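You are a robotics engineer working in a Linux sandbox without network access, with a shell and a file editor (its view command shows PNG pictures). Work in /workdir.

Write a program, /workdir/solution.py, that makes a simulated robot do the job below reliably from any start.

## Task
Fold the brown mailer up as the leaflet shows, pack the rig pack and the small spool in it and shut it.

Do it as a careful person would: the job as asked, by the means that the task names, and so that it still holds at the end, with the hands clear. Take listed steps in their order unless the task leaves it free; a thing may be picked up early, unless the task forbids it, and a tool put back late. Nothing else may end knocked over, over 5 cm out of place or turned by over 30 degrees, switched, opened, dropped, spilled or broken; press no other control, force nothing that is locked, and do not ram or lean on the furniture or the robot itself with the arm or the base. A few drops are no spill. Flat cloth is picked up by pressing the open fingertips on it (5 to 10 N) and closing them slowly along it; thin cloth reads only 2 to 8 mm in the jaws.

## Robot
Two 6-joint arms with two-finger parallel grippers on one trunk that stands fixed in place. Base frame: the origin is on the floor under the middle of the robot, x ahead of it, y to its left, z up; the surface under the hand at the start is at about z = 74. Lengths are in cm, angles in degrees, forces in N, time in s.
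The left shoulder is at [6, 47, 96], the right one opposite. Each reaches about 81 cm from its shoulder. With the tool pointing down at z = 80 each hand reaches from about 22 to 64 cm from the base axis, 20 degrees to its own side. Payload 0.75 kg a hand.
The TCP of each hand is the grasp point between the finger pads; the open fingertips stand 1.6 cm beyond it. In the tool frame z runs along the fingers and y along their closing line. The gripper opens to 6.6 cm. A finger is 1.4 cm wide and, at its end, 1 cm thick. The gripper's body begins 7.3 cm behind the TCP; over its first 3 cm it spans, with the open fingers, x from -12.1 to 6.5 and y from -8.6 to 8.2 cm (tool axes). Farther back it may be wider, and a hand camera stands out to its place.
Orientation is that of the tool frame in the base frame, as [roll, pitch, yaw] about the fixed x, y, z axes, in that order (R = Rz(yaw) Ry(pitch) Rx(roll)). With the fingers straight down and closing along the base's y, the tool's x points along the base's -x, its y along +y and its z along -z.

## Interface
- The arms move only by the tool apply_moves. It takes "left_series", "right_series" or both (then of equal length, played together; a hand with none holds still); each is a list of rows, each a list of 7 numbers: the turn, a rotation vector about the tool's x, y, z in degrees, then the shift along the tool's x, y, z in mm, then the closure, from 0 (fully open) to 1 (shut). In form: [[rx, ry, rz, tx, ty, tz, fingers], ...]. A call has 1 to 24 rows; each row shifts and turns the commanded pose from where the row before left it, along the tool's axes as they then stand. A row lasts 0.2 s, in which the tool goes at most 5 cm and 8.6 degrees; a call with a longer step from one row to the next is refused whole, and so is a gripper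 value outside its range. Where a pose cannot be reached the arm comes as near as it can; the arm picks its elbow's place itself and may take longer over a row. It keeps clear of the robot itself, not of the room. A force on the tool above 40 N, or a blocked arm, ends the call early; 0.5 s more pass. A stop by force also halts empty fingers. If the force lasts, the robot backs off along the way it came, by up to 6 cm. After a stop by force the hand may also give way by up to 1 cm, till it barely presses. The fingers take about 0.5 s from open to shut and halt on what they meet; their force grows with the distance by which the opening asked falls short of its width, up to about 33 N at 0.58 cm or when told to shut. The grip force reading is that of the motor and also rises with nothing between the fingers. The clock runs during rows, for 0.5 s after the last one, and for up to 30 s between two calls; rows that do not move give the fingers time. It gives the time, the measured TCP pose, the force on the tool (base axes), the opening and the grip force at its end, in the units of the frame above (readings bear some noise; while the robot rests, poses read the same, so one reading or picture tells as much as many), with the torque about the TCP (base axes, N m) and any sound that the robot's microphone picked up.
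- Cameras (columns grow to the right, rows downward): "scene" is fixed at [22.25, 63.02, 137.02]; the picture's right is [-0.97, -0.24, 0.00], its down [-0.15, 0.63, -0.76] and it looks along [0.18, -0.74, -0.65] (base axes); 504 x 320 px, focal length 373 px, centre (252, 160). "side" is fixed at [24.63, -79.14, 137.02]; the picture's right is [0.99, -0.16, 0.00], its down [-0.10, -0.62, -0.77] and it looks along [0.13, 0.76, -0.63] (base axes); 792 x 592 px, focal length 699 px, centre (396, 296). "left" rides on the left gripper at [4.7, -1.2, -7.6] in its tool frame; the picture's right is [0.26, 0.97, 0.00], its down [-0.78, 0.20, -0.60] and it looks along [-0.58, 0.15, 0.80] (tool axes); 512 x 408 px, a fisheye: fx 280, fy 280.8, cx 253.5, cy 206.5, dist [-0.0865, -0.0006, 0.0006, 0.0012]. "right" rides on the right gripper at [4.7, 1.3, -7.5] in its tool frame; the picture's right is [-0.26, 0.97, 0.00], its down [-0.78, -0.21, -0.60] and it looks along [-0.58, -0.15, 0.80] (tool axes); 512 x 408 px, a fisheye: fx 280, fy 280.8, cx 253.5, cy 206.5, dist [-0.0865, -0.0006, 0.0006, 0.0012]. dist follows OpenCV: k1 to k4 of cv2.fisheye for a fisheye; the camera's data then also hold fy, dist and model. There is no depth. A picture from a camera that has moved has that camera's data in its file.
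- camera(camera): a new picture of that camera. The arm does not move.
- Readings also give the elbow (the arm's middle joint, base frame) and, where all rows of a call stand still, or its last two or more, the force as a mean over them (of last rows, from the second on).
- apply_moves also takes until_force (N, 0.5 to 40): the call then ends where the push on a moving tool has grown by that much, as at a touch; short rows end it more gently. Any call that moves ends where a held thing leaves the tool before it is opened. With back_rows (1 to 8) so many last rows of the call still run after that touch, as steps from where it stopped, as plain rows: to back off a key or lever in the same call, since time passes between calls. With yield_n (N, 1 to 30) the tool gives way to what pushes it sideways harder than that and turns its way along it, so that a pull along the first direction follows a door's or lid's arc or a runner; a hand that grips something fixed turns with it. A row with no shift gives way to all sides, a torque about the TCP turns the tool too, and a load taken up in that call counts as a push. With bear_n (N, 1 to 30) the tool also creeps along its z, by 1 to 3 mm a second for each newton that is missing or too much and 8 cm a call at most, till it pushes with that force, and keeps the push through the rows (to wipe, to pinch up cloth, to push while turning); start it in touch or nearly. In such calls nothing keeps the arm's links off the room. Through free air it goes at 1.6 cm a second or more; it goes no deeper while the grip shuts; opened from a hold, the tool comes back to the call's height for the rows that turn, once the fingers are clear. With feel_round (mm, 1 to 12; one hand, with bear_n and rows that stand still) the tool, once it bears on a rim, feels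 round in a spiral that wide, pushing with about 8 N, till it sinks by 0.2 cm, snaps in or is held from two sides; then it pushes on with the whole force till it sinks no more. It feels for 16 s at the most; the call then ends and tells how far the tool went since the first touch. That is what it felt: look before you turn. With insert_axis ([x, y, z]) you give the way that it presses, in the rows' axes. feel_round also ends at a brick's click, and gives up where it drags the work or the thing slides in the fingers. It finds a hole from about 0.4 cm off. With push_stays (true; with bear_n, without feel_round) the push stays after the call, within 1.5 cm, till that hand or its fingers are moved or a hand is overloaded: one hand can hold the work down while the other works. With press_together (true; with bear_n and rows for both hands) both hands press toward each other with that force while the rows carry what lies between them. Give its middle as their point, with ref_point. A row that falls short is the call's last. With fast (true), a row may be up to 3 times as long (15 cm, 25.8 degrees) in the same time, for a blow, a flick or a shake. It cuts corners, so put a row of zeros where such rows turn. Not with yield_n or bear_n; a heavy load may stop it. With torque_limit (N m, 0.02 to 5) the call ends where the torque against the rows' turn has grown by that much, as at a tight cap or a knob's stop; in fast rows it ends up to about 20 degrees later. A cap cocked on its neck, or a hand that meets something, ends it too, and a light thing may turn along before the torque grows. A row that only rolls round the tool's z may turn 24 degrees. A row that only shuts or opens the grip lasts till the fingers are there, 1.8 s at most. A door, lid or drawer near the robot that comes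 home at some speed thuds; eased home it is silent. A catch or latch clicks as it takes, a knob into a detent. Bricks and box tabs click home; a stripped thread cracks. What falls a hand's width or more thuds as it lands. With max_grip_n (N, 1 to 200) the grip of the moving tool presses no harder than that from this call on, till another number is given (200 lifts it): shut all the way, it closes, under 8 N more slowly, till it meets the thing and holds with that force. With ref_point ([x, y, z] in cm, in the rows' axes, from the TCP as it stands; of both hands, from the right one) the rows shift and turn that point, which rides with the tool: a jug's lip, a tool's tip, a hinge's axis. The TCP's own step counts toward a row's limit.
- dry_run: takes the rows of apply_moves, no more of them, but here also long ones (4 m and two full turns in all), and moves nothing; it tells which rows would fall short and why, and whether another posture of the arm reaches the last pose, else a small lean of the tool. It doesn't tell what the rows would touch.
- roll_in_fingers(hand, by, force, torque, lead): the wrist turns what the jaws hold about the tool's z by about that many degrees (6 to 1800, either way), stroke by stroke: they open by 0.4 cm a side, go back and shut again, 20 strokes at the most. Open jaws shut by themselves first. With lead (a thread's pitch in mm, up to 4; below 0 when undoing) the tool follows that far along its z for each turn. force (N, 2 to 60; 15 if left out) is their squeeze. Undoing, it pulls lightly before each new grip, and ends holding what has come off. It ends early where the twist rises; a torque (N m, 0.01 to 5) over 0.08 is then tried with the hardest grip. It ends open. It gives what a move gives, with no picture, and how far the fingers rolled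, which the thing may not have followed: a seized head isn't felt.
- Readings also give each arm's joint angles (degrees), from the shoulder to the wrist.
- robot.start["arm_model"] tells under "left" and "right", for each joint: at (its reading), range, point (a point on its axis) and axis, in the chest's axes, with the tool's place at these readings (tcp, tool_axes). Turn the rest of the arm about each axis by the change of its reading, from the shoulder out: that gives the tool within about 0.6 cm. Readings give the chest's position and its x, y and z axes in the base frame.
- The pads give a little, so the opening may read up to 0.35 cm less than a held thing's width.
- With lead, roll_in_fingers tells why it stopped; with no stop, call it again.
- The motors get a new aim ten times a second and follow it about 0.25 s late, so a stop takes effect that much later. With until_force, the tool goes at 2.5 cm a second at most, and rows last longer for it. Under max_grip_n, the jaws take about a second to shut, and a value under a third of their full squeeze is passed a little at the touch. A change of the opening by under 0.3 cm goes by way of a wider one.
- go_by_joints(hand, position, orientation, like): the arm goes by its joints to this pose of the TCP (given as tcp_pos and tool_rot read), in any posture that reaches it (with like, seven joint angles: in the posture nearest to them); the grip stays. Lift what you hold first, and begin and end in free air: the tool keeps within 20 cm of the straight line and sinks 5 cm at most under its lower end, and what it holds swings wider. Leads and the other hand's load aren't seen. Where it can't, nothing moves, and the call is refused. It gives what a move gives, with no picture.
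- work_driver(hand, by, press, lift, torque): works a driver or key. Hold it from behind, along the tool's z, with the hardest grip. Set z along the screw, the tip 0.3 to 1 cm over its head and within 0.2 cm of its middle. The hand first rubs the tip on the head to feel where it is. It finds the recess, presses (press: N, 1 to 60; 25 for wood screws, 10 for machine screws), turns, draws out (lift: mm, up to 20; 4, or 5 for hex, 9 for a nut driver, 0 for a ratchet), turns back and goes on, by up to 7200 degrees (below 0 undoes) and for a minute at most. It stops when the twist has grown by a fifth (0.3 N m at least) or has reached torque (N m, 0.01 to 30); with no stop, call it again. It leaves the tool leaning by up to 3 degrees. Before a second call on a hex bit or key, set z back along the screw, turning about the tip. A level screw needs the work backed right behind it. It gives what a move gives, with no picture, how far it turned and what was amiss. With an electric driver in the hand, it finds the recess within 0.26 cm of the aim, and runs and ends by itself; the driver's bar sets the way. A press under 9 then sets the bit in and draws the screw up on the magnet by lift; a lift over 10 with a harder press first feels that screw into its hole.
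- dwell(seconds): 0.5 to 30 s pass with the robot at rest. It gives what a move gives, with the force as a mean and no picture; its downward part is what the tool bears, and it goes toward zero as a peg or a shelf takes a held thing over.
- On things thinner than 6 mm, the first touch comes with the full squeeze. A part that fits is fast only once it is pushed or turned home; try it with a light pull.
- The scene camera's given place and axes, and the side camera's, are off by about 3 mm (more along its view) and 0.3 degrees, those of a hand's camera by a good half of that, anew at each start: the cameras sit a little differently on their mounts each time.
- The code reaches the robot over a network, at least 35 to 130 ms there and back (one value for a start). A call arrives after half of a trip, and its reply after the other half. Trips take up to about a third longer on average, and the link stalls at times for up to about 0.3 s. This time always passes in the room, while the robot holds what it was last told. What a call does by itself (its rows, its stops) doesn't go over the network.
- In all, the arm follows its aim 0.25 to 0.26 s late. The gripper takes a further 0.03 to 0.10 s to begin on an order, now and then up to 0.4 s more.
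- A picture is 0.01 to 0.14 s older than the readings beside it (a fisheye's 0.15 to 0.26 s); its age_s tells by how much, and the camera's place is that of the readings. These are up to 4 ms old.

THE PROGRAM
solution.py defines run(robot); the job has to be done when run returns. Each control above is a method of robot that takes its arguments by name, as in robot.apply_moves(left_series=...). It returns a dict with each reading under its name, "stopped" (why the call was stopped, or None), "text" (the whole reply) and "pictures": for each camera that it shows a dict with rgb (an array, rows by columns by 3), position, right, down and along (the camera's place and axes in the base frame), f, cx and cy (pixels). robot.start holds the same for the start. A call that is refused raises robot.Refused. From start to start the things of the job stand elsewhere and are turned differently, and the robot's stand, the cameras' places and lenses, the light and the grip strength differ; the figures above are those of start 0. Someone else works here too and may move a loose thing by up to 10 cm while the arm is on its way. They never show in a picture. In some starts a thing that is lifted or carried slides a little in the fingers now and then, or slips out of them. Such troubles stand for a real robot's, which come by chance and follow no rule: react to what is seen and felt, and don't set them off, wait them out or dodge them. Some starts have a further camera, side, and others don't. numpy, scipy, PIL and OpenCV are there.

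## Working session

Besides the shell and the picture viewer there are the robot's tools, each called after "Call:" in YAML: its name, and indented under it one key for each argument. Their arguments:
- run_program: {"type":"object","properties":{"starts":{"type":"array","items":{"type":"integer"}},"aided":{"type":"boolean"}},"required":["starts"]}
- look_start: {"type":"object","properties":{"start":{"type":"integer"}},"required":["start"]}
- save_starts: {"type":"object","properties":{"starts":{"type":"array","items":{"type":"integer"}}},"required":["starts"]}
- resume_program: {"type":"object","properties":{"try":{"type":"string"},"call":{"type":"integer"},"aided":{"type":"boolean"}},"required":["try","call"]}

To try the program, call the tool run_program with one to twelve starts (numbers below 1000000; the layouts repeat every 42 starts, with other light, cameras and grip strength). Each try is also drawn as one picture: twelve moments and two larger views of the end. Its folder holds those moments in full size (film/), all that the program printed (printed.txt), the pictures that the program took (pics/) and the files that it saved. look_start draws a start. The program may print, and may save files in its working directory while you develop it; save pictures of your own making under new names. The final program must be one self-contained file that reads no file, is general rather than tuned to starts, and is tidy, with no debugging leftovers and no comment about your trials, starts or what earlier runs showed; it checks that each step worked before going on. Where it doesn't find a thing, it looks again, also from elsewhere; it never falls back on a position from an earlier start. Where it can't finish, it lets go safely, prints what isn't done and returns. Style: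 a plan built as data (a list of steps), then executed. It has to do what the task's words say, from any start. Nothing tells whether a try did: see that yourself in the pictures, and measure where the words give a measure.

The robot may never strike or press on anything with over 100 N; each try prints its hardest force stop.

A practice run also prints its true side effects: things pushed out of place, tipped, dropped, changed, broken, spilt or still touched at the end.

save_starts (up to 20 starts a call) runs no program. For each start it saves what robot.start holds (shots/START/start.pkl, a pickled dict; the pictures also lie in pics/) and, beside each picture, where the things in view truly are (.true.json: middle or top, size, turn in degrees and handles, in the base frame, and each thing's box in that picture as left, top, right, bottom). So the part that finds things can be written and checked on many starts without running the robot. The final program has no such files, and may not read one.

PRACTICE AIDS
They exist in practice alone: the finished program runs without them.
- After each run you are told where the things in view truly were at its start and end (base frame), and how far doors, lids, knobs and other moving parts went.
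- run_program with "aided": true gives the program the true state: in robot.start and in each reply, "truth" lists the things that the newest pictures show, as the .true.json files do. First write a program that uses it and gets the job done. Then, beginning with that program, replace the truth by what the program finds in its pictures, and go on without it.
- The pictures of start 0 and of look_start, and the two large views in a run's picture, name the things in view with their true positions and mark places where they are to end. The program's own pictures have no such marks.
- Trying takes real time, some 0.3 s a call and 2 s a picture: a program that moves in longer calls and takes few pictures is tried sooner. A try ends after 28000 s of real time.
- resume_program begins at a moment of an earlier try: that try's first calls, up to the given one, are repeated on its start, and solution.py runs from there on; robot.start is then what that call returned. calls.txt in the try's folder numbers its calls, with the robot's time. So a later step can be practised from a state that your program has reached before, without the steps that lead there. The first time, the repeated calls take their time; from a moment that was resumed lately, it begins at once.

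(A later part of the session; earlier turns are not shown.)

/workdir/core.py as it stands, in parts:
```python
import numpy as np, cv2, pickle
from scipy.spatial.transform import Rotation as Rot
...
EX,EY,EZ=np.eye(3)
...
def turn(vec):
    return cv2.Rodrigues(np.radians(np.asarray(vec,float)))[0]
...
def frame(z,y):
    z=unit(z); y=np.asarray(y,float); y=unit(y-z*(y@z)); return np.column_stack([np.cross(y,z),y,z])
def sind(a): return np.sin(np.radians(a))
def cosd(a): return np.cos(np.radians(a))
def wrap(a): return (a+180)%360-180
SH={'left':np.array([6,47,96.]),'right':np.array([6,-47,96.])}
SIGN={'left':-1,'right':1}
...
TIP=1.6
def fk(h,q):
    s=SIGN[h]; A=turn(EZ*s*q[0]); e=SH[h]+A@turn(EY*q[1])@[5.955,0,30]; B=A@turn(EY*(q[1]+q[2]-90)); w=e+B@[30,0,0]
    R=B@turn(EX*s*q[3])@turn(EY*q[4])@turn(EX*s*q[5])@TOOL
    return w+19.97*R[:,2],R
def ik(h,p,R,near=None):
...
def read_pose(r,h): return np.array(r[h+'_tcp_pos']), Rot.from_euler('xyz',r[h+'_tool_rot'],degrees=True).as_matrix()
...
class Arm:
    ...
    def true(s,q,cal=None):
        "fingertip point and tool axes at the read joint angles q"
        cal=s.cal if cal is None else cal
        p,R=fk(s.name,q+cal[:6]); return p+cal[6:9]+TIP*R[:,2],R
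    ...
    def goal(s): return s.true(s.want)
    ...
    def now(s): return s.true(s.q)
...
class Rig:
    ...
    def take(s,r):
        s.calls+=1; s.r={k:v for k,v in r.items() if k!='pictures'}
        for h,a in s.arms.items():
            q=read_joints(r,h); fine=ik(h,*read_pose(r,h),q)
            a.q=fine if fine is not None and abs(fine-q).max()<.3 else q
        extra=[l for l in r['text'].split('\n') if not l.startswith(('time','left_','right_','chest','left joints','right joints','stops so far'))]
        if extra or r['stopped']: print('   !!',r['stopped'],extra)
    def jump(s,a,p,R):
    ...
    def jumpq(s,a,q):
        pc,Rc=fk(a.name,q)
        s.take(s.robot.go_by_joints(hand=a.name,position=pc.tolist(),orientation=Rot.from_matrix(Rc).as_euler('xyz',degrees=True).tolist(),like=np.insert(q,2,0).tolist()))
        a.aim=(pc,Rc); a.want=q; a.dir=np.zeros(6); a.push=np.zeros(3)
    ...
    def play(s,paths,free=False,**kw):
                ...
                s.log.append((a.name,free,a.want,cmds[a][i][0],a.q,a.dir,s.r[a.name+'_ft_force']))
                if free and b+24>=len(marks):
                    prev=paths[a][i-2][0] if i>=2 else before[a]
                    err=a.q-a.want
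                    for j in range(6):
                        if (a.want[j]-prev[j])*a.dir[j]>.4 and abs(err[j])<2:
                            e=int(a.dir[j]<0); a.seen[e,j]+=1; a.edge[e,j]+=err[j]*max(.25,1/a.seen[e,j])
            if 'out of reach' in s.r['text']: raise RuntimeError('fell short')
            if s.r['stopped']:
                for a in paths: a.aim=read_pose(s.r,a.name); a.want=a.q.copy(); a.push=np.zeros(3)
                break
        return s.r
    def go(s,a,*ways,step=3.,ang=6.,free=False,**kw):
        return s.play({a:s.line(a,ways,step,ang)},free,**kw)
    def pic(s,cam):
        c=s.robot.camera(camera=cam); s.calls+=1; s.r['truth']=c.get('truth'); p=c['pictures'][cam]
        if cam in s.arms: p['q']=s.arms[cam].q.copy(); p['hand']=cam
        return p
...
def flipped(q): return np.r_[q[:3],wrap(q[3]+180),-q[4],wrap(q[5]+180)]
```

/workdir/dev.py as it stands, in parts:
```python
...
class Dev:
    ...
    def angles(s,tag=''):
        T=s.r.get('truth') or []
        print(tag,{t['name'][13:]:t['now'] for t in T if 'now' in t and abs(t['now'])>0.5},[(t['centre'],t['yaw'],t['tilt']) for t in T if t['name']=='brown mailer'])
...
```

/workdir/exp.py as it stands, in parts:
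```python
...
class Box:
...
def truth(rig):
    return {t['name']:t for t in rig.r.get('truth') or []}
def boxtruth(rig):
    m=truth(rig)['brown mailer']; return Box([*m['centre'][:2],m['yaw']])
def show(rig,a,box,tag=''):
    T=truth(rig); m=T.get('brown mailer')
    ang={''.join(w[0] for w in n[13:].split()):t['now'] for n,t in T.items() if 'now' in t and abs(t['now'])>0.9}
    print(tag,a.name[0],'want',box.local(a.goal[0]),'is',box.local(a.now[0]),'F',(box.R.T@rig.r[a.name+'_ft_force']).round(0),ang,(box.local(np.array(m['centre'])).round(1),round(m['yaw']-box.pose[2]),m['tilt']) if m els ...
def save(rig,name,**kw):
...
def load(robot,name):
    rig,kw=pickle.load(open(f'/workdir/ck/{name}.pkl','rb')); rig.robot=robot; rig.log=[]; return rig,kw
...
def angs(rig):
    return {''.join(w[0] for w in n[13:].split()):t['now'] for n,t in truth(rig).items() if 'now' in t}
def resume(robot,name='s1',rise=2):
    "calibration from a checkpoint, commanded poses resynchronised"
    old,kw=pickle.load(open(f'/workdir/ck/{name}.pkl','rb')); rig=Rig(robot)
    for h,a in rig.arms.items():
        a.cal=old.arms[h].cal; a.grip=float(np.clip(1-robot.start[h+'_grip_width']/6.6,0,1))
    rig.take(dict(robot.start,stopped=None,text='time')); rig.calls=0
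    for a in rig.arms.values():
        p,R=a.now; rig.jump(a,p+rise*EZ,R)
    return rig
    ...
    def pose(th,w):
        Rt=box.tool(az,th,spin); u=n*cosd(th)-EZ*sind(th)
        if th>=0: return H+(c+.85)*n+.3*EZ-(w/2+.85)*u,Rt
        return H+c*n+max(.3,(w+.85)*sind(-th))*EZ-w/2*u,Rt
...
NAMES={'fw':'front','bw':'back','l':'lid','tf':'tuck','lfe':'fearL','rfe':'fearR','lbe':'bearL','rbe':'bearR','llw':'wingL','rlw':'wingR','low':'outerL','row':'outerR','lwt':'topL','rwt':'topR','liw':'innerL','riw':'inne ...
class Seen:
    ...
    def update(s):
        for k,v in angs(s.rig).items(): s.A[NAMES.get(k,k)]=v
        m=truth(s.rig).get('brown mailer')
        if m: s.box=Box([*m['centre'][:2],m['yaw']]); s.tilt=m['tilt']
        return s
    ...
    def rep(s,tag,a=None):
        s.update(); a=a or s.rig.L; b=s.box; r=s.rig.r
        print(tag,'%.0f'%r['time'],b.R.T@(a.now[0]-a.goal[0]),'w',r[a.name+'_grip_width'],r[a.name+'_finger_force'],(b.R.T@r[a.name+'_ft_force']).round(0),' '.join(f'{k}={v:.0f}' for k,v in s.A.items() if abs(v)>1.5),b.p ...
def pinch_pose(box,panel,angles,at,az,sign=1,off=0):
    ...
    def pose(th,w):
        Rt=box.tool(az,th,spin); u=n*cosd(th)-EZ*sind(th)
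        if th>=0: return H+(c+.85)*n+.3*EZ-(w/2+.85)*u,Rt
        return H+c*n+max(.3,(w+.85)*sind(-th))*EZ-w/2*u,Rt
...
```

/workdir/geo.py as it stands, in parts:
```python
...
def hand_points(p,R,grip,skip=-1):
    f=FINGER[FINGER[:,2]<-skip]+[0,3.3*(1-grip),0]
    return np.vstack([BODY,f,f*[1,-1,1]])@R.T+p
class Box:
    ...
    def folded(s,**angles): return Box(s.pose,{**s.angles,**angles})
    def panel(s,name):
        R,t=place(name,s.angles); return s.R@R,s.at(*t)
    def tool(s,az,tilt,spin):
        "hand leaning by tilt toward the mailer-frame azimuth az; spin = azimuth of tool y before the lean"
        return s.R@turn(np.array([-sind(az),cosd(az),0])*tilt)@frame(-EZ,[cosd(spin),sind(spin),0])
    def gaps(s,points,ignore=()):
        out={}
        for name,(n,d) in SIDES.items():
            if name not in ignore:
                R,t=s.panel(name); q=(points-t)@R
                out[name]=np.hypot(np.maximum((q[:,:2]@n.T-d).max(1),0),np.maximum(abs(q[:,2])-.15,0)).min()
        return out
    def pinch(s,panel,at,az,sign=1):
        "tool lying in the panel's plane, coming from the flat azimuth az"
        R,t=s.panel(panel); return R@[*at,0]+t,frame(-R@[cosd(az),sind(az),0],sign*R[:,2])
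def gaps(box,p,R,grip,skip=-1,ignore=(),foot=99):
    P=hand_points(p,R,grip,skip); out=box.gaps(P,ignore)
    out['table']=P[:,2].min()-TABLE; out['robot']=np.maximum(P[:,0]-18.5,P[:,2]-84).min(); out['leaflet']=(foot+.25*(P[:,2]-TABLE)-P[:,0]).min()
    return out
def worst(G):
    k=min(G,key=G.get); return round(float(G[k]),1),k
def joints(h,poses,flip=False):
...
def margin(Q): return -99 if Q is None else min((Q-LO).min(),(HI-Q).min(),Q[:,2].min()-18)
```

```bash
cd /workdir
cat > job.py <<'E'
from geo import *
import exp
G=lambda w:float(np.clip(1-w/6.6,0,1))
def way(p,R=None,grip=None,**more): return dict(p=p,R=R,grip=grip,**more)
def arm_points(a,q,grip):
    "points on the hand and forearm"
    p,R=a.true(q); elbow=SH[a.name]+turn(EZ*SIGN[a.name]*q[0])@turn(EY*q[1])@[5.955,0,30]; wrist=p-21.6*R[:,2]
    return hand_points(p,R,grip)[::3],wrist+np.linspace(0,1,14)[:,None]*(elbow-wrist)
def apart(A,B):
    from scipy.spatial.distance import cdist
    return min(cdist(A[0],B[0]).min(),cdist(A[0],B[1]).min()-3.5,cdist(A[1],B[0]).min()-3.5,cdist(A[1],B[1]).min()-7)-1.5
def raised(a,q,lift):
    "the same wrist angles with the wrist higher, drawn in where the arm would be stretched"
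    if lift==0: return q
    p,R=fk(a.name,q); w=p-19.97*R[:,2]-SH[a.name]+lift*EZ
    w[:2]*=min(1,np.sqrt(max(56**2-w[2]**2,400))/np.hypot(*w[:2]))
    return np.r_[ik(a.name,w+SH[a.name]+19.97*R[:,2],R)[:3],q[3:]]
class Stuck(Exception): pass
class Job:
    foot=62
    def __init__(s,rig):
        s.rig=rig; s.L,s.R=rig.L,rig.R; s.box=None
    def look(s,*cams):
        A=dict(s.box.angles) if s.box else {}
        for c in cams or('scene','side'):
            s.rig.pic(c); s.note(A)
        return s.box
    def note(s,A=None):
        A=dict(s.box.angles) if A is None else A
        A.update({exp.NAMES.get(k,k):v for k,v in exp.angs(s.rig).items()}); m=exp.truth(s.rig).get('brown mailer')
        s.box=Box([*m['centre'][:2],m['yaw']] if m else s.box.pose,A)
        if m: s.tilt=m['tilt']; s.z=m['centre'][2]
    shown={}
    def rep(s,tag,a=None):
        s.note(); a=a or s.L; b=s.box; r=s.rig.r; new={k:v for k,v in b.angles.items() if abs(v-s.shown.get(k,0))>1.5}; s.shown={**s.shown,**new}
        print(tag,'%.0f'%r['time'],((a.now[0]-a.goal[0])@b.R).round(1),'w%.1f/%.0f'%(r[a.name+'_grip_width'],r[a.name+'_finger_force']),(r[a.name+'_ft_force']@b.R).round().astype(int),' '.join(f'{k}={v:.0f}' for k,v in new.items()),b.pose,f'TILT {s.tilt}' if s.tilt else '')
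    def other(s,a):
        o=s.R if a is s.L else s.L
        return arm_points(o,o.want,o.grip)
    def room(s,a,q,grip,box,other,skip=-1,ignore=()):
        out=gaps(box,*a.true(q),grip,skip,ignore,s.foot); out['arm']=apart(arm_points(a,q,grip),other)
        return worst(out)
    def rate(s,a,ways,flip,ignore=()):
        "the first posture of a move and how much room the whole move leaves"
        q=None; R=None; grip=a.grip; Q=[]; other=s.other(a); least=(9,'')
        for w in ways:
            p=p if w.get('p') is None else w['p']; R=R if w.get('R') is None else w['R']; grip=grip if w.get('grip') is None else w['grip']
            n=ik(a.name,p-a.cal[6:9]-TIP*R[:,2],R,None if q is None else q+a.cal[:6])
            if n is None: return (-9,'reach'),None
            n=(flipped(n) if q is None and flip else n)-a.cal[:6]
            q=n if q is None else q+wrap(n-q); Q.append((q,grip,w))
        J=np.array([q for q,_,_ in Q]); least=(round(min(margin(J)-2,abs(J[:,4]).min()-12)/5,1),'joints')
        if least[0]>0:
            for q,grip,w in Q: least=min(least,s.room(a,q,grip,w.get('box',s.box),other,w.get('skip',6.5),ignore))
        return least,J[0]
    def best(s,a,options,ignore=(),enough=1.5):
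        found=[]
        for key,ways in options.items():
            for flip in(False,True):
                least,q=s.rate(a,ways,flip,ignore)
                found.append((min(least[0],enough)-(0 if q is None else abs(q-a.want)[3:].sum()/2000),least,key,flip,q))
        return max(found,key=lambda f:f[0])
    def start(s,a,options,ignore=(),enough=1.5):
        "go to the beginning of the option that leaves most room"
        score,least,key,flip,q=s.best(a,options,ignore,enough); print('  choice',key,flip,least)
        if least[0]<0: raise Stuck('no room')
        s.travel(a,q,options[key][0].get('grip')); return key
    def travel(s,a,q,grip=None):
        grip=a.grip if grip is None else grip; other=s.other(a); found=[]
        room=lambda q,g:s.room(a,q,g,s.box,other)[0]
        ends=room(a.want,a.grip),room(q,grip)
        for up,down in((0,0),(4,4),(9,9),(15,15),(22,22),(30,30)):
            stops=[a.want,raised(a,a.want,up),raised(a,q,down),q]
            legs=[np.linspace(u,v,int(max(abs(v-u)*[2,2,2,1,1,1])/7)+2)[1:] for u,v in zip(stops,stops[1:])]
            path=np.vstack(legs); far=np.minimum(ends[0]-.3+np.abs(path-a.want).max(1)/10,ends[1]-.3+np.abs(path-q).max(1)/10)
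            slack=min(room(x,min(grip,a.grip))-min(2,f) for x,f in zip(path,far)); found.append((slack,legs))
            if slack>=0: break
        slack,legs=max(found,key=lambda f:f[0])
        if slack<0: print('  tight travel',slack)
        if slack<-1.5: raise Stuck('no way')
        rows=lambda leg,g:[(x,g,np.zeros(3)) for x in leg]
        if abs(np.vstack(legs)[:,4]).min()>15 and q[4]*a.want[4]>0:
            s.rig.play({a:rows(legs[0],a.grip)+rows(legs[1],grip)+rows(legs[2],grip)},max_grip_n=200)
        else:
            for leg in legs:
                if abs(leg[-1]-a.want).max()>.1: s.rig.jumpq(a,leg[-1])
            s.rig.play({a:rows([q]*2,grip)},max_grip_n=200)
    def go(s,a,*ways,**kw):
        r=s.rig.go(a,*ways,**kw)
        if r['stopped']: raise Stuck(r['stopped'])
        return r
    def wait(s,t): s.rig.take(s.rig.robot.dwell(seconds=t))

    def straddle_ways(s,box,panel,along,spin,top,width=None):
        hinge,az,length={'front':((along,-5.15),90,5.8),'bearL':((-8.5,along),0,4.8),'innerL':((-15.31,along),0,5.64),'innerR':((15.31,along),180,5.64)}[panel]
        angle=box.angles.get(panel,0); reach=length*cosd(angle)+.15*sind(angle); c=float(np.clip(6.15-reach,.45,.5+angle/25)); span=min(6.6,reach+c+.9)
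        n=box.R@[cosd(az),sind(az),0]; H=box.at(*hinge,0)
        def at(th,w,F,g,up=0,**k):
            u=n*cosd(th)-EZ*sind(th)
            p=H+(c+.85)*n+.3*EZ-(w/2+.85)*u if th>=0 else H+c*n+max(.3,(w+.85)*sind(-th))*EZ-w/2*u
            return way(p+up*EZ,box.tool(az,th,az+spin),g,push=-F*EZ,**k)
        w=reach+c-.3; g=G(w-1.1); width=width or w
        return ([at(-3,span,0,G(span),1.5+length*sind(angle)),at(-3,span,0,G(span),.6),at(-2.5,span,22,G(span),rows=3)],[at(-2.5,w,22,g,rows=2)],
                [at(th,width-.012*th,22,g) for th in np.arange(1,top+1,5.)],
                [at(top,width-.012*top,0,g,.3,rows=2),at(top-5,width-.012*top,0,0,1),at(0,6.6,0,0,1.5),at(0,6.6,0,0,6)])
    def ratchet(s,panel,alongs,goal):
        a=s.L
        for attempt in range(6):
            if s.box.angles.get(panel,0)>=goal: return
            key=s.start(a,{(x,spin,top):sum(s.straddle_ways(s.box,panel,x,spin,top),[]) for x in alongs for spin in(0,180) for top in(41,)},(panel,))
            down,squeeze,_,_=s.straddle_ways(s.box,panel,*key); box=s.box
            s.go(a,*down); s.go(a,*squeeze,max_grip_n=11)
            _,_,lift,leave=s.straddle_ways(box,panel,*key,s.rig.r['left_grip_width'])
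            s.go(a,*lift); s.rep('up'); s.go(a,*leave); s.look(); s.rep('left')
        raise Stuck('ratchet')
    def pinched(s,states,panel,at,az,sign,gap=2.8):
        "fork in at the first state, then follow the panel through the others"
        ways=[way(*b.pinch(panel,at,az,sign),1,box=b) for b in states]; w=ways[0]
        return [way(w['p']-4.5*w['R'][:,2],w['R'],G(gap)),way(w['p'],w['R'],G(gap))]+ways
    def grasp(s,a,ways):
        s.go(a,ways[1],free=True); s.go(a,dict(grip=1,rows=4),max_grip_n=200)
        if not .05<s.rig.r[a.name+'_grip_width']<1.4: raise Stuck('missed')
    def release(s,a,back=5,gap=2.8):
        s.go(a,dict(grip=G(gap),rows=2)); p,R=a.goal; s.go(a,way(p-back*R[:,2]))
def between(a,b,n=None):
    "states from box a to box b"
    keys=set(a.angles)|set(b.angles); d={k:b.angles.get(k,0)-a.angles.get(k,0) for k in keys}; move=b.pose-a.pose
    n=n or int(max([np.hypot(*move[:2])/1.5,abs(move[2])/4]+[abs(v)/5 for v in d.values()]))+1
    return [Box(a.pose+move*i/n,{k:a.angles.get(k,0)+d[k]*i/n for k in keys}) for i in range(1,n+1)]
def resume(robot):
    j=Job(exp.resume(robot)); j.look(); j.shown=dict(j.box.angles); return j
E
cat > /tmp/s2.py <<'E'
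import sys; sys.path.insert(0,'/workdir')
from job import *
import pickle,json
class Rb: start=pickle.load(open('/workdir/shots/0/start.pkl','rb'))
j=Job(Rig(Rb())); j.R.want=ik('right',np.array([32,-38,100.]),frame(-EZ,EY)); j.foot=70
if __name__=='__main__':
  for s in range(42):
    m=[t for c in('side','scene') for t in json.load(open(f'/workdir/shots/{s}/pics/000_{c}.true.json'))['things'] if t['name']=='brown mailer'][0]
    b=j.box=Box([*m['centre'][:2],m['yaw']])
    r1=j.best(j.L,{(spin,top):sum(j.straddle_ways(b,'bearL',7.6,spin,top),[])[::3] for spin in(0,180) for top in(41,)},('bearL',))
    r2=j.best(j.L,{(az,sg):j.pinched([b.folded(bearL=52)],'bearL',(-10.6,7.8),az,sg) for sg in(1,-1) for az in(180,205)},('bearL',))
    r3=j.best(j.L,{(x,spin):sum(j.straddle_ways(b,'front',x,spin,41),[])[::3] for spin in(0,180) for x in(-6,6)},('front',))
    r4=j.best(j.L,{(x,sg):j.pinched([b.folded(front=t) for t in(52,75,100,120,133)],'front',(x,-8.4),270,sg) for sg in(1,-1) for x in(-6,6)},('front',))
    print(s,b.pose,*[r[1:4] for r in(r1,r2,r3,r4)])
E
time python3 /tmp/s2.py | sed 's/np.float64//g'
```

```text
0 [ 35.6   3.3 -72. ] (((-0.9), 'joints'), (180, 41), False) (((1.9), 'joints'), (205, -1), True) ((-0.3, 'robot'), (-6, 0), False) ((-3.7, 'robot'), (-6, 1), False)
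1 [  32.1   15.  -107. ] (((3.8), 'joints'), (180, 41), False) ((4.4, 'innerL'), (180, -1), False) ((-0.2, 'robot'), (-6, 180), False) ((-3.7, 'robot'), (-6, 1), False)
2 [ 32.1   1.8 -85. ] (((-1.1), 'joints'), (180, 41), False) (((3.5), 'joints'), (180, -1), False) ((-1.0, 'robot'), (-6, 0), False) (((-1.4), 'joints'), (-6, 1), True)
3 [ 42.2   9.3 -62. ] (((-0.4), 'joints'), (180, 41), False) (((2.0), 'joints'), (205, -1), True) (((4.1), 'joints'), (-6, 0), False) ((0.2, 'robot'), (-6, 1), False)
4 [ 30.9   6.6 -57. ] (((3.0), 'joints'), (180, 41), False) (((1.3), 'joints'), (180, -1), True) ((1.1, 'robot'), (6, 0), False) ((-2.4, 'robot'), (6, 1), False)
5 [ 36.6  16.7 -69. ] (((3.6), 'joints'), (180, 41), False) ((2.9, 'innerL'), (205, -1), True) (((3.3), 'joints'), (6, 0), False) ((-0.7, 'robot'), (6, 1), False)
6 [ 34.1  13.1 -96. ] (((2.9), 'joints'), (180, 41), False) ((4.4, 'innerL'), (180, -1), False) ((0.4, 'robot'), (-6, 180), False) ((-3.5, 'robot'), (-6, 1), False)
7 [ 33.1  13.1 -73. ] (((3.6), 'joints'), (180, 41), False) ((2.9, 'innerL'), (205, -1), True) ((0.7, 'robot'), (6, 0), False) (((-0.2), 'joints'), (6, 1), True)
8 [ 37.9   9.3 -60. ] (((1.7), 'joints'), (180, 41), False) ((2.9, 'innerL'), (205, -1), True) ((1.5, 'robot'), (-6, 0), False) (((0.1), 'joints'), (6, 1), False)
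9 [ 41.8  16.6 -67. ] (((2.1), 'joints'), (180, 41), False) (((2.6), 'joints'), (205, -1), True) (((1.7), 'joints'), (6, 0), False) (((0.3), 'joints'), (6, 1), False)
10 [  36.9   19.1 -121. ] (((3.8), 'joints'), (180, 41), False) (((3.6), 'joints'), (180, -1), False) (((3.3), 'joints'), (-6, 180), False) ((0.7, 'robot'), (-6, -1), True)
11 [ 40.9  15.8 -96. ] (((1.7), 'joints'), (180, 41), False) ((4.4, 'innerL'), (180, -1), False) (((3.8), 'joints'), (-6, 180), False) ((0.6, 'robot'), (-6, 1), False)
12 [  33.2   19.7 -101. ] ((4.1, 'back'), (180, 41), False) ((4.4, 'innerL'), (180, 1), False) ((0.1, 'robot'), (-6, 180), False) ((-3.7, 'robot'), (-6, 1), False)
13 [ 37.4  14.4 -76. ] (((2.7), 'joints'), (180, 41), False) ((2.9, 'innerL'), (205, -1), True) (((2.3), 'joints'), (6, 0), False) ((-1.0, 'robot'), (6, 1), False)
14 [ 32.6  14.  -66. ] (((4.0), 'joints'), (180, 41), False) ((1.6, 'robot'), (205, -1), True) ((1.0, 'robot'), (6, 0), False) ((-2.8, 'robot'), (6, 1), False)
15 [ 39.6  14.5 -63. ] (((2.5), 'joints'), (180, 41), False) ((2.9, 'innerL'), (205, -1), True) (((2.0), 'joints'), (6, 0), False) (((1.0), 'joints'), (6, 1), False)
16 [ 36.7  28.5 -79. ] ((4.1, 'back'), (180, 41), False) ((4.4, 'innerL'), (180, 1), False) ((3.1, 'robot'), (6, 0), False) ((-1.0, 'robot'), (6, 1), False)
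17 [ 29.7  13.1 -91. ] (((3.9), 'joints'), (180, 41), False) ((2.9, 'innerL'), (205, -1), True) ((-1.6, 'robot'), (-6, 0), False) (((-1.5), 'joints'), (-6, -1), False)
18 [ 34.1  11.4 -73. ] (((2.9), 'joints'), (180, 41), False) ((2.9, 'innerL'), (205, -1), True) ((1.4, 'robot'), (6, 0), False) (((-0.5), 'joints'), (6, 1), True)
19 [  36.2    7.5 -125. ] (((0.2), 'joints'), (180, 41), False) (((1.7), 'joints'), (180, -1), False) (((1.7), 'joints'), (-6, 180), False) (((-1.2), 'joints'), (-6, -1), True)
20 [ 34.5   9.6 -86. ] (((1.9), 'joints'), (180, 41), False) (((2.5), 'joints'), (205, -1), True) ((0.6, 'robot'), (6, 0), False) (((-0.3), 'joints'), (6, 1), False)
21 [ 33.6  16.2 -98. ] (((3.8), 'joints'), (180, 41), False) ((4.4, 'innerL'), (180, -1), False) ((0.1, 'robot'), (-6, 180), False) ((-3.7, 'robot'), (-6, 1), False)
22 [  30.6    6.5 -117. ] (((1.4), 'joints'), (180, 41), False) ((4.4, 'innerL'), (180, -1), False) ((-0.1, 'robot'), (-6, 180), False) ((-3.6, 'robot'), (-6, 1), False)
23 [ 31.3  25.6 -81. ] (((3.6), 'joints'), (180, 41), False) ((4.4, 'innerL'), (180, 1), False) (((-0.1), 'joints'), (-6, 180), True) (((-0.1), 'joints'), (-6, -1), False)
24 [ 36.4  11.4 -68. ] (((2.4), 'joints'), (180, 41), False) ((2.9, 'innerL'), (205, -1), True) (((2.0), 'joints'), (6, 0), False) (((-0.3), 'joints'), (6, 1), True)
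25 [ 36.8  12.2 -85. ] (((2.1), 'joints'), (180, 41), False) (((2.6), 'joints'), (205, -1), True) (((1.7), 'joints'), (6, 0), False) (((-0.1), 'joints'), (6, 1), False)
26 [  33.    14.7 -103. ] (((3.5), 'joints'), (180, 41), False) ((4.4, 'innerL'), (180, -1), False) ((0.1, 'robot'), (-6, 180), False) ((-3.7, 'robot'), (-6, 1), False)
27 [ 29.3  11.7 -13. ] ((-2.7, 'robot'), (180, 41), False) ((-5.5, 'robot'), (180, 1), False) (((3.7), 'joints'), (6, 0), False) ((-1.6, 'robot'), (-6, 1), False)
28 [ 32.5   8.2 -98. ] (((1.7), 'joints'), (180, 41), False) ((4.4, 'innerL'), (180, -1), False) ((-0.8, 'robot'), (-6, 0), False) (((-0.9), 'joints'), (6, 1), False)
29 [  34.9   15.  -102. ] (((3.2), 'joints'), (180, 41), False) ((4.4, 'innerL'), (180, -1), False) ((1.5, 'robot'), (-6, 180), False) ((-2.6, 'robot'), (-6, 1), False)
30 [ 39.6  15.3 -85. ] (((2.1), 'joints'), (180, 41), False) ((4.4, 'innerL'), (180, -1), False) (((1.7), 'joints'), (6, 0), False) (((-0.1), 'joints'), (6, 1), False)
31 [ 35.8  12.1 -82. ] (((2.4), 'joints'), (180, 41), False) (((2.7), 'joints'), (205, -1), True) ((1.9, 'robot'), (6, 0), False) ((-2.2, 'robot'), (6, 1), False)
32 [ 37.3  13.2 -60. ] (((2.9), 'joints'), (180, 41), False) ((2.9, 'innerL'), (205, -1), True) (((2.5), 'joints'), (6, 0), False) ((0.8, 'robot'), (6, 1), False)
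33 [  34.1   24.6 -123. ] ((4.1, 'back'), (180, 41), False) ((4.4, 'innerL'), (180, 1), False) (((2.1), 'joints'), (-6, 180), False) ((-0.4, 'robot'), (-6, -1), True)
34 [ 37.5  17.8 -81. ] (((3.4), 'joints'), (180, 41), False) ((2.9, 'innerL'), (205, -1), True) (((3.1), 'joints'), (6, 0), False) ((-1.0, 'robot'), (6, 1), False)
35 [  34.1   15.1 -101. ] (((3.4), 'joints'), (180, 41), False) ((4.4, 'innerL'), (180, -1), False) ((0.7, 'robot'), (-6, 180), False) ((-2.9, 'robot'), (-6, 1), False)
36 [ 30.9  27.7 -85. ] (((3.6), 'joints'), (180, 41), False) ((4.4, 'innerL'), (180, 1), False) (((-0.1), 'joints'), (-6, 180), True) (((-1.0), 'joints'), (6, -1), False)
37 [ 40.8  21.3 -84. ] (((3.2), 'joints'), (180, 41), False) ((4.4, 'innerL'), (180, -1), False) (((2.9), 'joints'), (6, 0), False) ((0.5, 'robot'), (6, 1), False)
38 [ 38.    9.5 -84. ] (((0.7), 'joints'), (180, 41), False) (((2.0), 'joints'), (205, -1), True) ((2.6, 'robot'), (-6, 0), False) ((-1.5, 'robot'), (-6, 1), False)
39 [ 33.2  20.9 -61. ] (((3.1), 'joints'), (180, 41), False) ((1.6, 'robot'), (180, 1), False) ((2.5, 'robot'), (6, 0), False) ((-1.1, 'robot'), (6, 1), False)
40 [ 34.9  20.3 -65. ] (((3.7), 'joints'), (180, 41), False) ((2.9, 'innerL'), (205, -1), True) ((3.4, 'robot'), (6, 0), False) ((-1.0, 'robot'), (6, 1), False)
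41 [ 39.7  26.3 -67. ] ((4.1, 'back'), (180, 41), False) ((2.9, 'innerL'), (205, -1), True) (((4.2), 'joints'), (6, 0), False) ((1.5, 'robot'), (6, 1), False)
real	0m24.600s
user	0m22.539s
sys	0m0.359s
```

```bash
cd /workdir; python3 - <<'E'
s=open('job.py').read()
a=s.index("    def pinched("); b=s.index("    def release(")
s=s[:a]+'''    def pinched(s,box,states,panel,at,edge,az,sign,slack=.9):
        """Ways to fork a panel of the box, to shut on it so that it turns to the first state, and to lead it through the other states."""
        first=states[0]; p,R=first.pinch(panel,at,az,sign); up=first.panel(panel)[0][:,2]
        tip=lambda b:b.pinch(panel,edge,az)[0]; depth=np.linalg.norm(np.subtract(edge,at)); shut=[]
        for b in [box]+between(box,first):
            w=depth*abs(np.tan(np.radians(first.angles[panel]-b.angles[panel])))
            shut.append(way(p+tip(b)-tip(first)+up*w/2,R,G(w+.3),box=b))
        w=(1-shut[0]['grip'])*6.6+2*slack; p=shut[0]['p']
        return ([way(p-(depth+2)*R[:,2],R,G(w)),way(p,R,G(w),skip=1.)],[dict(shut[0],rows=2)]+shut[1:]+[dict(grip=1,rows=2)],
                [way(*b.pinch(panel,at,az,sign),1,box=b) for b in states])
    def grasp(s,a,fork,shut):
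        s.go(a,fork[1],free=True); s.rep('fork'); s.go(a,*shut,max_grip_n=200); s.rep('shut')
        if not .05<s.rig.r[a.name+'_grip_width']<1.4: raise Stuck('missed')
    def carry(s,pose):
        a=s.L; box=s.box; options={}
        for e in(50,60,70):
            for az in(180,200,160):
                for sign in(1,-1):
                    first=box.folded(bearL=max(e,box.angles['bearL']))
                    options[e,az,sign]=s.pinched(box,[first]+between(first,Box(pose,first.angles)),'bearL',(-10.9,7.7),(-13.3,7.7),az,sign)
        fork,shut,lead=options[s.start(a,{k:v[0]+v[2][::3] for k,v in options.items()},('bearL',))]
        s.grasp(a,fork,shut); s.go(a,*lead); s.rep('carried'); s.release(a); s.look(); s.rep('left')
    def front(s,top=134):
        a=s.L; box=s.box; options={}
        for e in(55,65,75,85):
            for x in(5.5,-5.5):
                for sign in(1,-1):
                    first=box.folded(front=e)
                    options[e,x,sign]=s.pinched(box,[first]+between(first,box.folded(front=top)),'front',(x,-8.5),(x,-10.95),270,sign)
        key=s.start(a,{k:v[0]+v[2][::3]+v[2][-1:] for k,v in options.items()},('front',)); fork,shut,lead=options[key]
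        s.grasp(a,fork,shut); s.go(a,*lead); s.wait(3.5); s.rep('over')
        s.go(a,*[way(*b.pinch('front',(key[1],-8.5),270,key[2])) for b in between(box.folded(front=top),box.folded(front=80))]); s.release(a); s.look(); s.rep('left')
    def back(s,pose,top=134):
        a=s.L; box=s.box; options={}; at=(-10.3,8.7)
        for gam in(35,39):
            for sign in(1,-1):
                first=box.folded(bearL=58); up=box.folded(back=85,bearL=0); over=box.folded(back=top,bearL=-8); rest=box.folded(back=80,bearL=0)
                out=[first]+between(first,up)+between(up,over); home=between(over,rest)+between(rest,Box(pose,rest.angles))
                options[gam,sign]=s.pinched(box,out+home,'bearL',at,(-12.9,8.7),180-gam,sign)
        fork,shut,lead=options[s.start(a,{k:v[0]+v[2][::3] for k,v in options.items()},('bearL',))]
        s.grasp(a,fork,shut); s.go(a,*lead[:len(out)]); s.wait(3.5); s.rep('over')
        s.go(a,*lead[len(out):]); s.release(a); s.look(); s.rep('left')
'''+s[b:]
open('job.py','w').write(s)
E
cat > fake.py <<'E'
"kinematic stand-in for quick offline checks of reach and room"
from job import *
import pickle,job
class FakeRig(Rig):
    def take(s,r): pass
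    def play(s,paths,free=False,**kw):
        for a,p in paths.items():
            a.want,a.grip,a.push=p[-1]; a.q=a.want.copy(); s.r[a.name+'_grip_width']=max(.2,6.6*(1-a.grip)+(1.1 if kw.get('max_grip_n')==11 else 0)); s.rows=getattr(s,'rows',0)+len(p)
        s.r['stopped']=None; return s.r
    def jumpq(s,a,q): a.want=q; a.q=q.copy(); print('   jump',a.name,q.round())
class Rb:
    start=pickle.load(open('/workdir/shots/0/start.pkl','rb'))
    def dwell(s,**k): pass
class FakeJob(Job):
    def look(s,*c): return s.box
    def rep(s,*a): pass
    def note(s,*a): pass
def make(pose,**angles):
    j=FakeJob(FakeRig(Rb())); j.R.want=j.R.q=ik('right',np.array([32,-38,100.]),frame(-EZ,EY)); j.L.want=j.L.q=ik('left',np.array([36,28,102.]),frame(-EZ,EY)); j.box=Box(pose,angles); return j
E
cat > /tmp/s3.py <<'E'
import sys; sys.path.insert(0,'/workdir')
from fake import *
def t(f,*a):
    try: f(*a)
    except Exception as e: print('  FAIL',repr(e))
j=make((38.5,19.2,-90),bearL=42); j.foot=66; t(j.carry,(35,20,-60))
for pose in((33,20,-60),(35,20,-60),(39,20,-60),(35,15,-60),(35,24,-60),(35,20,-70),(39,20,-70)):
    print(pose); j=make(pose,bearL=45,front=40); j.foot=pose[0]+27; t(j.front)
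    j.box=j.box.folded(front=78); t(j.back,(pose[0],pose[1]-2,-85))
E
time python3 /tmp/s3.py | sed 's/np.float64//g'
```

```text
  choice (70, 180, -1) False (1.8, 'table')
(33, 20, -60)
  choice (85, 5.5, 1) False (1.5, 'fearR')
  choice (35, 1) False (-1.5, 'robot')
  FAIL Stuck('no room')
(35, 20, -60)
  choice (75, 5.5, 1) False (1.5, 'fearR')
  choice (39, 1) False (0.3, 'table')
  FAIL RuntimeError('left out of reach [32.34 30.34 76.88]')
(39, 20, -60)
  choice (55, 5.5, 1) False (1.6, 'fearR')
  choice (35, -1) True (0.4, 'table')
   jump left [  -4.   38.  101. -138.  -72.  171.]
(35, 15, -60)
  choice (75, 5.5, 1) False (1.5, 'fearR')
  choice (39, -1) True (0.3, 'table')
   jump left [ 61.  30.  83. -11.  62.   7.]
   jump left [   2.   31.  107. -133.  -70.  170.]
   jump left [   2.   36.  107. -133.  -70.  170.]
(35, 24, -60)
  choice (75, 5.5, 1) False (1.5, 'fearR')
  choice (39, 1) False (0.3, 'table')
(35, 20, -70)
  choice (85, 5.5, 1) False (1.5, 'fearR')
  choice (35, -1) True (0.4, 'table')
   jump left [  -2.   39.   98. -142.  -76.  168.]
(39, 20, -70)
  choice (65, 5.5, 1) False (1.5, 'fearR')
  choice (35, -1) True ((0.3), 'joints')
   jump left [ 55.  23.  95. -12.  54.  -8.]
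   jump left [  -1.   40.   86. -143.  -81.  172.]
   jump left [  -1.   45.   86. -143.  -81.  172.]
real	0m9.861s
user	0m9.707s
sys	0m0.136s
```

```bash
cd /workdir; cat > /tmp/s4.py <<'E'
import sys; sys.path.insert(0,'/workdir')
from fake import *
j=make((35,20,-60)); j.foot=61
def ways(pose0,pose1,e0,gam,e1,sign,at,top=134,mid=85):
    b=Box(pose0,dict(front=78,bearL=45)); first=b.folded(bearL=e0); up=Box(pose1,dict(front=78,back=mid,bearL=0)); over=up.folded(back=top,bearL=e1)
    f,sh,lead=j.pinched(b,[first]+between(first,up,5)+between(up,over,3),'bearL',at,(-12.9,8.7),180-gam,sign)
    return f+lead
rng=np.random.default_rng(int(sys.argv[1]))
def score(v,sign,flip):
    W=ways((v[0],20,v[1]),(v[2],v[3],v[4]),v[5],v[6],v[7],sign,(-10.3,v[8]),mid=v[9])
    return j.rate(j.L,W,flip,('bearL',))[0]
import geo,job
job.worst=lambda G:(float(min(G.values())),min(G,key=G.get))
lo=np.array([31,-100,32,14,-110,50,25,-18,8.2,70]); hi=np.array([34.5,-50,44,26,-30,85,50,0,9.2,95])
for sign,flip in(((-1,True),(-1,False)),((1,False),(1,True)))[int(sys.argv[1])]:
    best=max(((score(v,sign,flip),tuple(v)) for v in lo+(hi-lo)*rng.random((300,10))),key=lambda t:t[0][0])
    for i in range(700):
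        v=np.clip(best[1]+(hi-lo)*rng.normal(size=10)*.12*(rng.random(10)<.4),lo,hi); sc=score(v,sign,flip)
        if sc[0]>=best[0][0]: best=(sc,tuple(v))
    print(sign,flip,best[0],np.array(best[1]))
E
(python3 /tmp/s4.py 0 & python3 /tmp/s4.py 1; wait) | sed 's/np.float64//g'
```

```text
1 False (0.5341538653929518, 'table') [ 31.97 -50.    37.26  14.58 -90.62  64.15  35.13 -18.     8.87  90.53]
1 True (0.7916308173163512, 'wingL') [ 32.34 -63.03  43.44  14.   -48.64  83.63  43.76  -0.48   9.2   70.  ]
-1 True (0.8007828998889153, 'table') [  31.81  -50.38   41.03   22.22 -105.91   63.68   25.    -17.14    9.16   93.42]
-1 False (1.1661918778328442, 'table') [ 32.52 -50.    44.    17.39 -30.    85.    33.89 -18.     8.75  77.92]
```

```bash
cd /workdir; cat > /tmp/s4.py <<'E'
import sys; sys.path.insert(0,'/workdir')
from fake import *
j=make((35,20,-60)); j.foot=61
def ways(pose0,pose1,e0,gam,e1,sign,at,top=134,mid=85):
    b=Box(pose0,dict(front=78,bearL=45)); first=b.folded(bearL=e0); up=Box(pose1,dict(front=78,back=mid,bearL=0)); over=up.folded(back=top,bearL=e1)
    f,sh,lead=j.pinched(b,[first]+between(first,up,5)+between(up,over,3),'bearL',at,(-12.9,8.7),180-gam,sign)
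    return [dict(w,skip=9.5) for w in f+lead]
rng=np.random.default_rng(int(sys.argv[1]))
def score(v,sign,flip):
    return min(j.rate(j.L,ways((v[0],y,v[1]),(v[2],y+v[3],v[4]),v[5],v[6],v[7],sign,(-10.3,8.8),mid=v[8]),flip,('bearL',))[0] for y in(17,23))
import geo,job
job.worst=lambda G:(float(min(G.values())),min(G,key=G.get))
job.apart=lambda a,b:9
lo=np.array([31,-100,32,-3,-110,50,20,-15,70]); hi=np.array([34.5,-50,43,3,-30,75,50,0,95])
for sign,flip in(((-1,True),(-1,False)),((1,False),(1,True)))[int(sys.argv[1])]:
    best=max(((score(v,sign,flip),tuple(v)) for v in lo+(hi-lo)*rng.random((300,9))),key=lambda t:t[0][0])
    for i in range(600):
        v=np.clip(best[1]+(hi-lo)*rng.normal(size=9)*.12*(rng.random(9)<.4),lo,hi); sc=score(v,sign,flip)
        if sc[0]>=best[0][0]: best=(sc,tuple(v))
    print(sign,flip,best[0],np.array(best[1])); v=best[1]
    print(joints('left',[(w['p'],w['R']) for w in ways((v[0],20,v[1]),(v[2],20+v[3],v[4]),v[5],v[6],v[7],sign,(-10.3,8.8),mid=v[8])],flip)[::3].round())
E
(python3 /tmp/s4.py 0 >/tmp/a & python3 /tmp/s4.py 1; wait; cat /tmp/a) | sed 's/np.float64//g'
```

```text
1 False (0.9467913627495204, 'wingL') [  31.36  -78.96   43.      3.   -110.     54.91   37.38  -15.     90.76]
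[[  1.  43.  94.  35.  83. 162.]
 [  4.  40. 101.  42.  69. 140.]
 [ -0.  47.  87.  51.  74.  68.]
 [ -2.  46.  91.  58.  69.   8.]]
1 True (0.2652576093092147, 'wingL') [ 31.47 -52.79  40.89  -2.   -43.11  66.79  48.51  -8.83  70.  ]
[[  -6.   36.  113. -140.  -75.   -5.]
 [  -0.   30.  126. -125.  -57.  -26.]
 [   5.   22.  141.  -81.  -40. -107.]
 [  38.   19.  151. -162.   34.  -38.]]
-1 True (1.7567004802740258, 'innerL') [ 32.13 -69.97  38.24  -0.04 -67.41  55.39  32.68 -15.    95.  ]
[[  -3.   35.  108. -139.  -71.  161.]
 [   1.   30.  124. -121.  -52.  131.]
 [  -2.   29.  140.  -76.  -52.   29.]
 [   3.   30.  147.  -56.  -56.  -34.]]
-1 False ((-0.3), 'joints') [ 32.07 -78.05  36.69   3.   -44.39  75.    48.51  -8.13  70.  ]
[[   8.   52.   75.   25.   98.    6.]
 [   5.   38.  104.   35.   71.  -14.]
 [  -5.   21.  143.   84.   44. -106.]
 [  32.   17.  163.    7.  -44.  -33.]]
```

```bash
cd /workdir; python3 - <<'E'
s=open('job.py').read()
a=s.index("    def back(s,pose"); b=s.index("    def release(")
s=s[:a]+'''    def back(s,pose,top=134):
        a=s.L; box=s.box; options={}; at=(-10.3,8.8); far=[max(box.pose[0],39),box.pose[1],-67]
        for gam in(33,):
            for sign in(1,-1):
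                first=box.folded(bearL=56); up=Box(far,box.angles).folded(back=95,bearL=0); over=up.folded(back=top,bearL=-15); rest=up.folded(back=80,bearL=0)
                out=[first]+between(first,up)+between(up,over); home=between(over,up)+between(up,rest)+between(rest,Box(pose,rest.angles))
                options[gam,sign]=s.pinched(box,out+home,'bearL',at,(-12.9,8.8),180-gam,sign)
        fork,shut,lead=options[s.start(a,{k:v[0]+v[2][::3] for k,v in options.items()},('bearL',))]
        s.grasp(a,fork,shut); s.go(a,*lead[:len(out)]); s.wait(3.5); s.look(); s.rep('over')
        s.go(a,*lead[len(out):]); s.release(a); s.look(); s.rep('left')
'''+s[b:]
open('job.py','w').write(s)
E
cat > /tmp/s3.py <<'E'
import sys; sys.path.insert(0,'/workdir')
from fake import *
def t(f,*a):
    try: f(*a)
    except Exception as e: print('  FAIL',repr(e))
for pose in((35,20,-65),):
    print(pose); j=make(pose,bearL=45,front=40); j.foot=pose[0]+27; t(j.front)
    j.box=j.box.folded(front=78); t(j.back,(36,17,-85))
E
time python3 /tmp/s3.py | sed 's/np.float64//g'
cat > solution.py <<'E'
import sys; sys.path.insert(0,'/workdir')
from job import *
def run(robot):
    j=resume(robot); j.foot=66
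    try:
        j.carry((35,20,-65)); j.ratchet('front',(5.5,-5.5),35); j.front(); j.back((36,17,-85))
    except Stuck as e: print('STUCK',e); j.look()
E
```

```text
(35, 20, -65)
  choice (85, 5.5, 1) False (1.5, 'fearR')
  choice (33, -1) True (0.5, 'table')
   jump left [  -4.   35.  107. -138.  -70.  164.]
real	0m2.224s
user	0m2.070s
sys	0m0.173s
```

Call:
resume_program:
  try: "036_start0"
  call: 77
  aided: true

```text
start 0: the program ran to its end; ended at 171 s after 38 calls; force stops 0; side effects: post box front is still touched; picture: runs/039_start0/film.png
truly, at the start (base frame, cm): brown mailer middle [35.6, 3.3, 74.1], turned -72.0 degrees; rig pack middle [41.0, -31.7, 75.7], turned -92.0 degrees; brown mailer inside top [36.0, 3.5, 74.3], turned -72.0 degrees; small spool middle [31.7, -31.4, 75.7], turned -92.0 degrees; brown mailer back wall middle [43.3, 5.8, 74.1], turned to -0.0 degrees (shut 90.0, open 0.0); brown mailer front wall middle [28.0, 0.9, 74.1], turned to 0.0 degrees (shut 90.0, open 0.0); brown mailer left outer wall middle [32.1, 14.5, 74.1], turned to -0.0 degrees (shut 90.0, open 0.0); blue beaded hook middle [41.2, -47.6, 75.6], turned -96.0 degrees; brown mailer left back ear middle [39.9, 16.0, 74.1], turned to 0.0 degrees (shut 90.0, open 0.0); brown mailer left front ear middle [24.8, 11.2, 74.1], turned to -0.0 degrees (shut 90.0, open 0.0); red beaded hook middle [50.9, -46.2, 75.6], turned -76.0 degrees; brown mailer left wall top middle [31.1, 17.6, 74.1], turned to -0.0 degrees (shut 90.0, open 0.0); yellow beaded hook middle [32.7, -45.8, 75.6], turned -82.0 degrees; brown mailer right outer wall middle [39.2, -7.9, 74.1], turned to -0.0 degrees (shut 90.0, open 0.0); order board middle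 [36.5, -31.6, 74.4], turned -92.0 degrees; brown mailer right back ear middle [46.4, -4.5, 74.1], turned to 0.0 degrees (shut 90.0, open 0.0)
truly, at the end (base frame, cm): brown mailer middle [37.1, 19.7, 74.3], turned -64.0 degrees; rig pack middle [41.0, -31.7, 75.7], turned -92.0 degrees; brown mailer inside top [37.5, 19.9, 74.5], turned -64.0 degrees; small spool middle [31.7, -31.4, 75.7], turned -92.0 degrees; brown mailer right front ear middle [37.1, 7.7, 77.3], turned to 0.9 degrees (shut 90.0, open 0.0); brown mailer front wall middle [32.3, 17.3, 77.4], turned to 83.0 degrees (shut 90.0, open 0.0); brown mailer right outer wall middle [42.3, 9.2, 74.3], turned to 0.1 degrees (shut 90.0, open 0.0); brown mailer right wall top middle [43.8, 6.3, 74.3], turned to 0.0 degrees (shut 90.0, open 0.0); brown mailer right inner wall middle [45.2, 3.5, 74.4], turned to -0.0 degrees (shut 90.0, open 0.0); brown mailer right back ear middle [49.0, 13.6, 74.2], turned to 0.8 degrees (shut 90.0, open 0.0); brown mailer back wall middle [44.3, 23.3, 74.2], turned to 1.8 degrees (shut 90.0, open 0.0); brown mailer left front ear middle [27.5, 26.9, 77.3], turned to 0.0 degrees (shut 90.0, open 0.0); brown mailer left outer wall middle [31.9, 30.2, 74.3], turned to 0.1 degrees (shut 90.0, open 0.0); brown mailer left back ear middle [39.6, 32.3, 75.7], turned to 41.9 degrees (shut 90.0, open 0.0); brown mailer left wall top middle [30.4, 33.1, 74.3], turned to -0.0 degrees (shut 90.0, open 0.0); brown mailer right lid wing middle [55.8, 18.0, 74.2], turned to 0.6 degrees (shut 90.0, open 0.0)
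truly, parts that move: brown mailer back wall turns from 90 (shut) to 0 (open) degrees: -0 at the start, -0 to 2 on the way, 1.8 at the end; brown mailer front wall turns from 90 (shut) to 0 (open) degrees: 0 at the start, 0 to 86.7 on the way, 83 at the end; brown mailer left outer wall turns from 90 (shut) to 0 (open) degrees: -0 at the start, -0 to 0.3 on the way, 0.1 at the end; brown mailer left back ear turns from 90 (shut) to 0 (open) degrees: 0 at the start, 0 to 69 on the way, 41.9 at the end; brown mailer left front ear turns from 90 (shut) to 0 (open) degrees: -0 at the start, -0 to -0 on the way, 0 at the end; brown mailer left wall top turns from 90 (shut) to 0 (open) degrees: -0 at the start, -0 to 0.1 on the way, -0 at the end; brown mailer right outer wall turns from 90 (shut) to 0 (open) degrees: -0 at the start, -0 to 0.8 on the way, 0.1 at the end; brown mailer right back ear turns from 90 (shut) to 0 (open) degrees: 0 at the start, 0 to 0.8 on the way, 0.8 at the end
  choice (70, 180, -1) False (1.9, 'table')
fork 122 [ 0.1 -0.   0.1] w3.3/0 [-1 -3  1]  [ 38.5  19.2 -90. ] 
shut 126 [-0.   0.2  0.2] w0.2/33 [0 0 0] bearL=68 [ 38.5  19.1 -91. ] TILT 1
carried 128 [0.1 0.  0. ] w0.2/33 [1 2 0]  [ 35.   19.7 -65. ] TILT 1
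left 130 [0. 0. 0.] w2.8/0 [1 3 0] bearL=42 [ 35.1  19.6 -66. ] 
  choice (5.5, 0, 41) False (3.2, 'robot')
up 140 [-0.2 -0.3 -0.4] w4.8/0 [-3 -5 15] front=14 [ 34.9  19.5 -66. ] 
left 143 [0.  0.1 0.1] w6.6/0 [ 0  0 -2]  [ 35.4  19.5 -65. ] 
  choice (5.5, 0, 41) False (3.7, 'robot')
up 151 [-0.2 -0.3 -0.1] w5.2/8 [-6 -6 19] front=66 [ 35.3  19.4 -65. ] 
left 154 [-0.1  0.   0.1] w6.6/0 [-1  0 -2] front=31 [ 36.6  20.  -64. ] 
  choice (5.5, 0, 41) False (3.9, 'fearR')
up 161 [-0.2 -0.1 -0.4] w4.7/0 [-2 -3 15] front=87 [ 36.4  19.9 -65. ] 
left 164 [0.2 0.1 0. ] w6.6/0 [ 0  0 -2] front=42 [ 37.2  20.1 -63. ] 
  choice (85, 5.5, 1) False (1.5, 'fearR')
fork 168 [-0.1 -0.   0.1] w4.4/0 [1 0 1]  [ 37.2  20.1 -63. ] 
   !! stopped in row 11 (left hand): the held thing left the tool; the commanded pose is now the measured one ['stopped in row 11 (left hand): the held thing left the tool; the commanded pose is now the measured one']
STUCK stopped in row 11 (left hand): the held thing left the tool; the commanded pose is now the measured one
```

```bash
cd /workdir; python3 - <<'E'
s=open('core.py').read()
s=s.replace("""            if s.r['stopped']:
                for a in paths: a.aim=read_pose(s.r,a.name); a.want=a.q.copy(); a.push=np.zeros(3)
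                break
""","""            if s.r['stopped']:
                for a in paths: a.aim=read_pose(s.r,a.name); a.want=a.q.copy(); a.push=np.zeros(3)
                if 'left the tool' in s.r['stopped']:
                    i=marks[min(b+int(re.search(r'row (\\d+)',s.r['stopped'])[1])-1,len(marks)-1)][0]
                    for a in paths: s.jumpq(a,cmds[a][i][0]); a.want,a.grip,a.push=paths[a][i]; a.dir=cmds[a][i][1]
                    return s.play({a:p[min(i+1,n-1):] for a,p in paths.items()},free,**kw)
                break
""").replace("import numpy as np, cv2, pickle","import numpy as np, cv2, pickle, re")
s=s.replace("if extra or r['stopped']: print('   !!',r['stopped'],extra)","if extra or r['stopped']: print('   !!',[e[:70] for e in extra])")
open('core.py','w').write(s)
E
tail -8 runs/039_start0/calls.txt
cat > solution.py <<'E'
import sys; sys.path.insert(0,'/workdir')
from job import *
def run(robot):
    j=resume(robot); j.foot=66
    try:
        j.front(); j.back((36,17,-85))
    except Stuck as e: print('STUCK',e); j.look()
E
```

```text
108 164.3 s apply_moves
109 164.4 s camera
110 164.7 s camera
111 166.6 s apply_moves
112 167.6 s apply_moves
113 170.6 s apply_moves
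114 170.7 s camera
115 170.9 s camera
```

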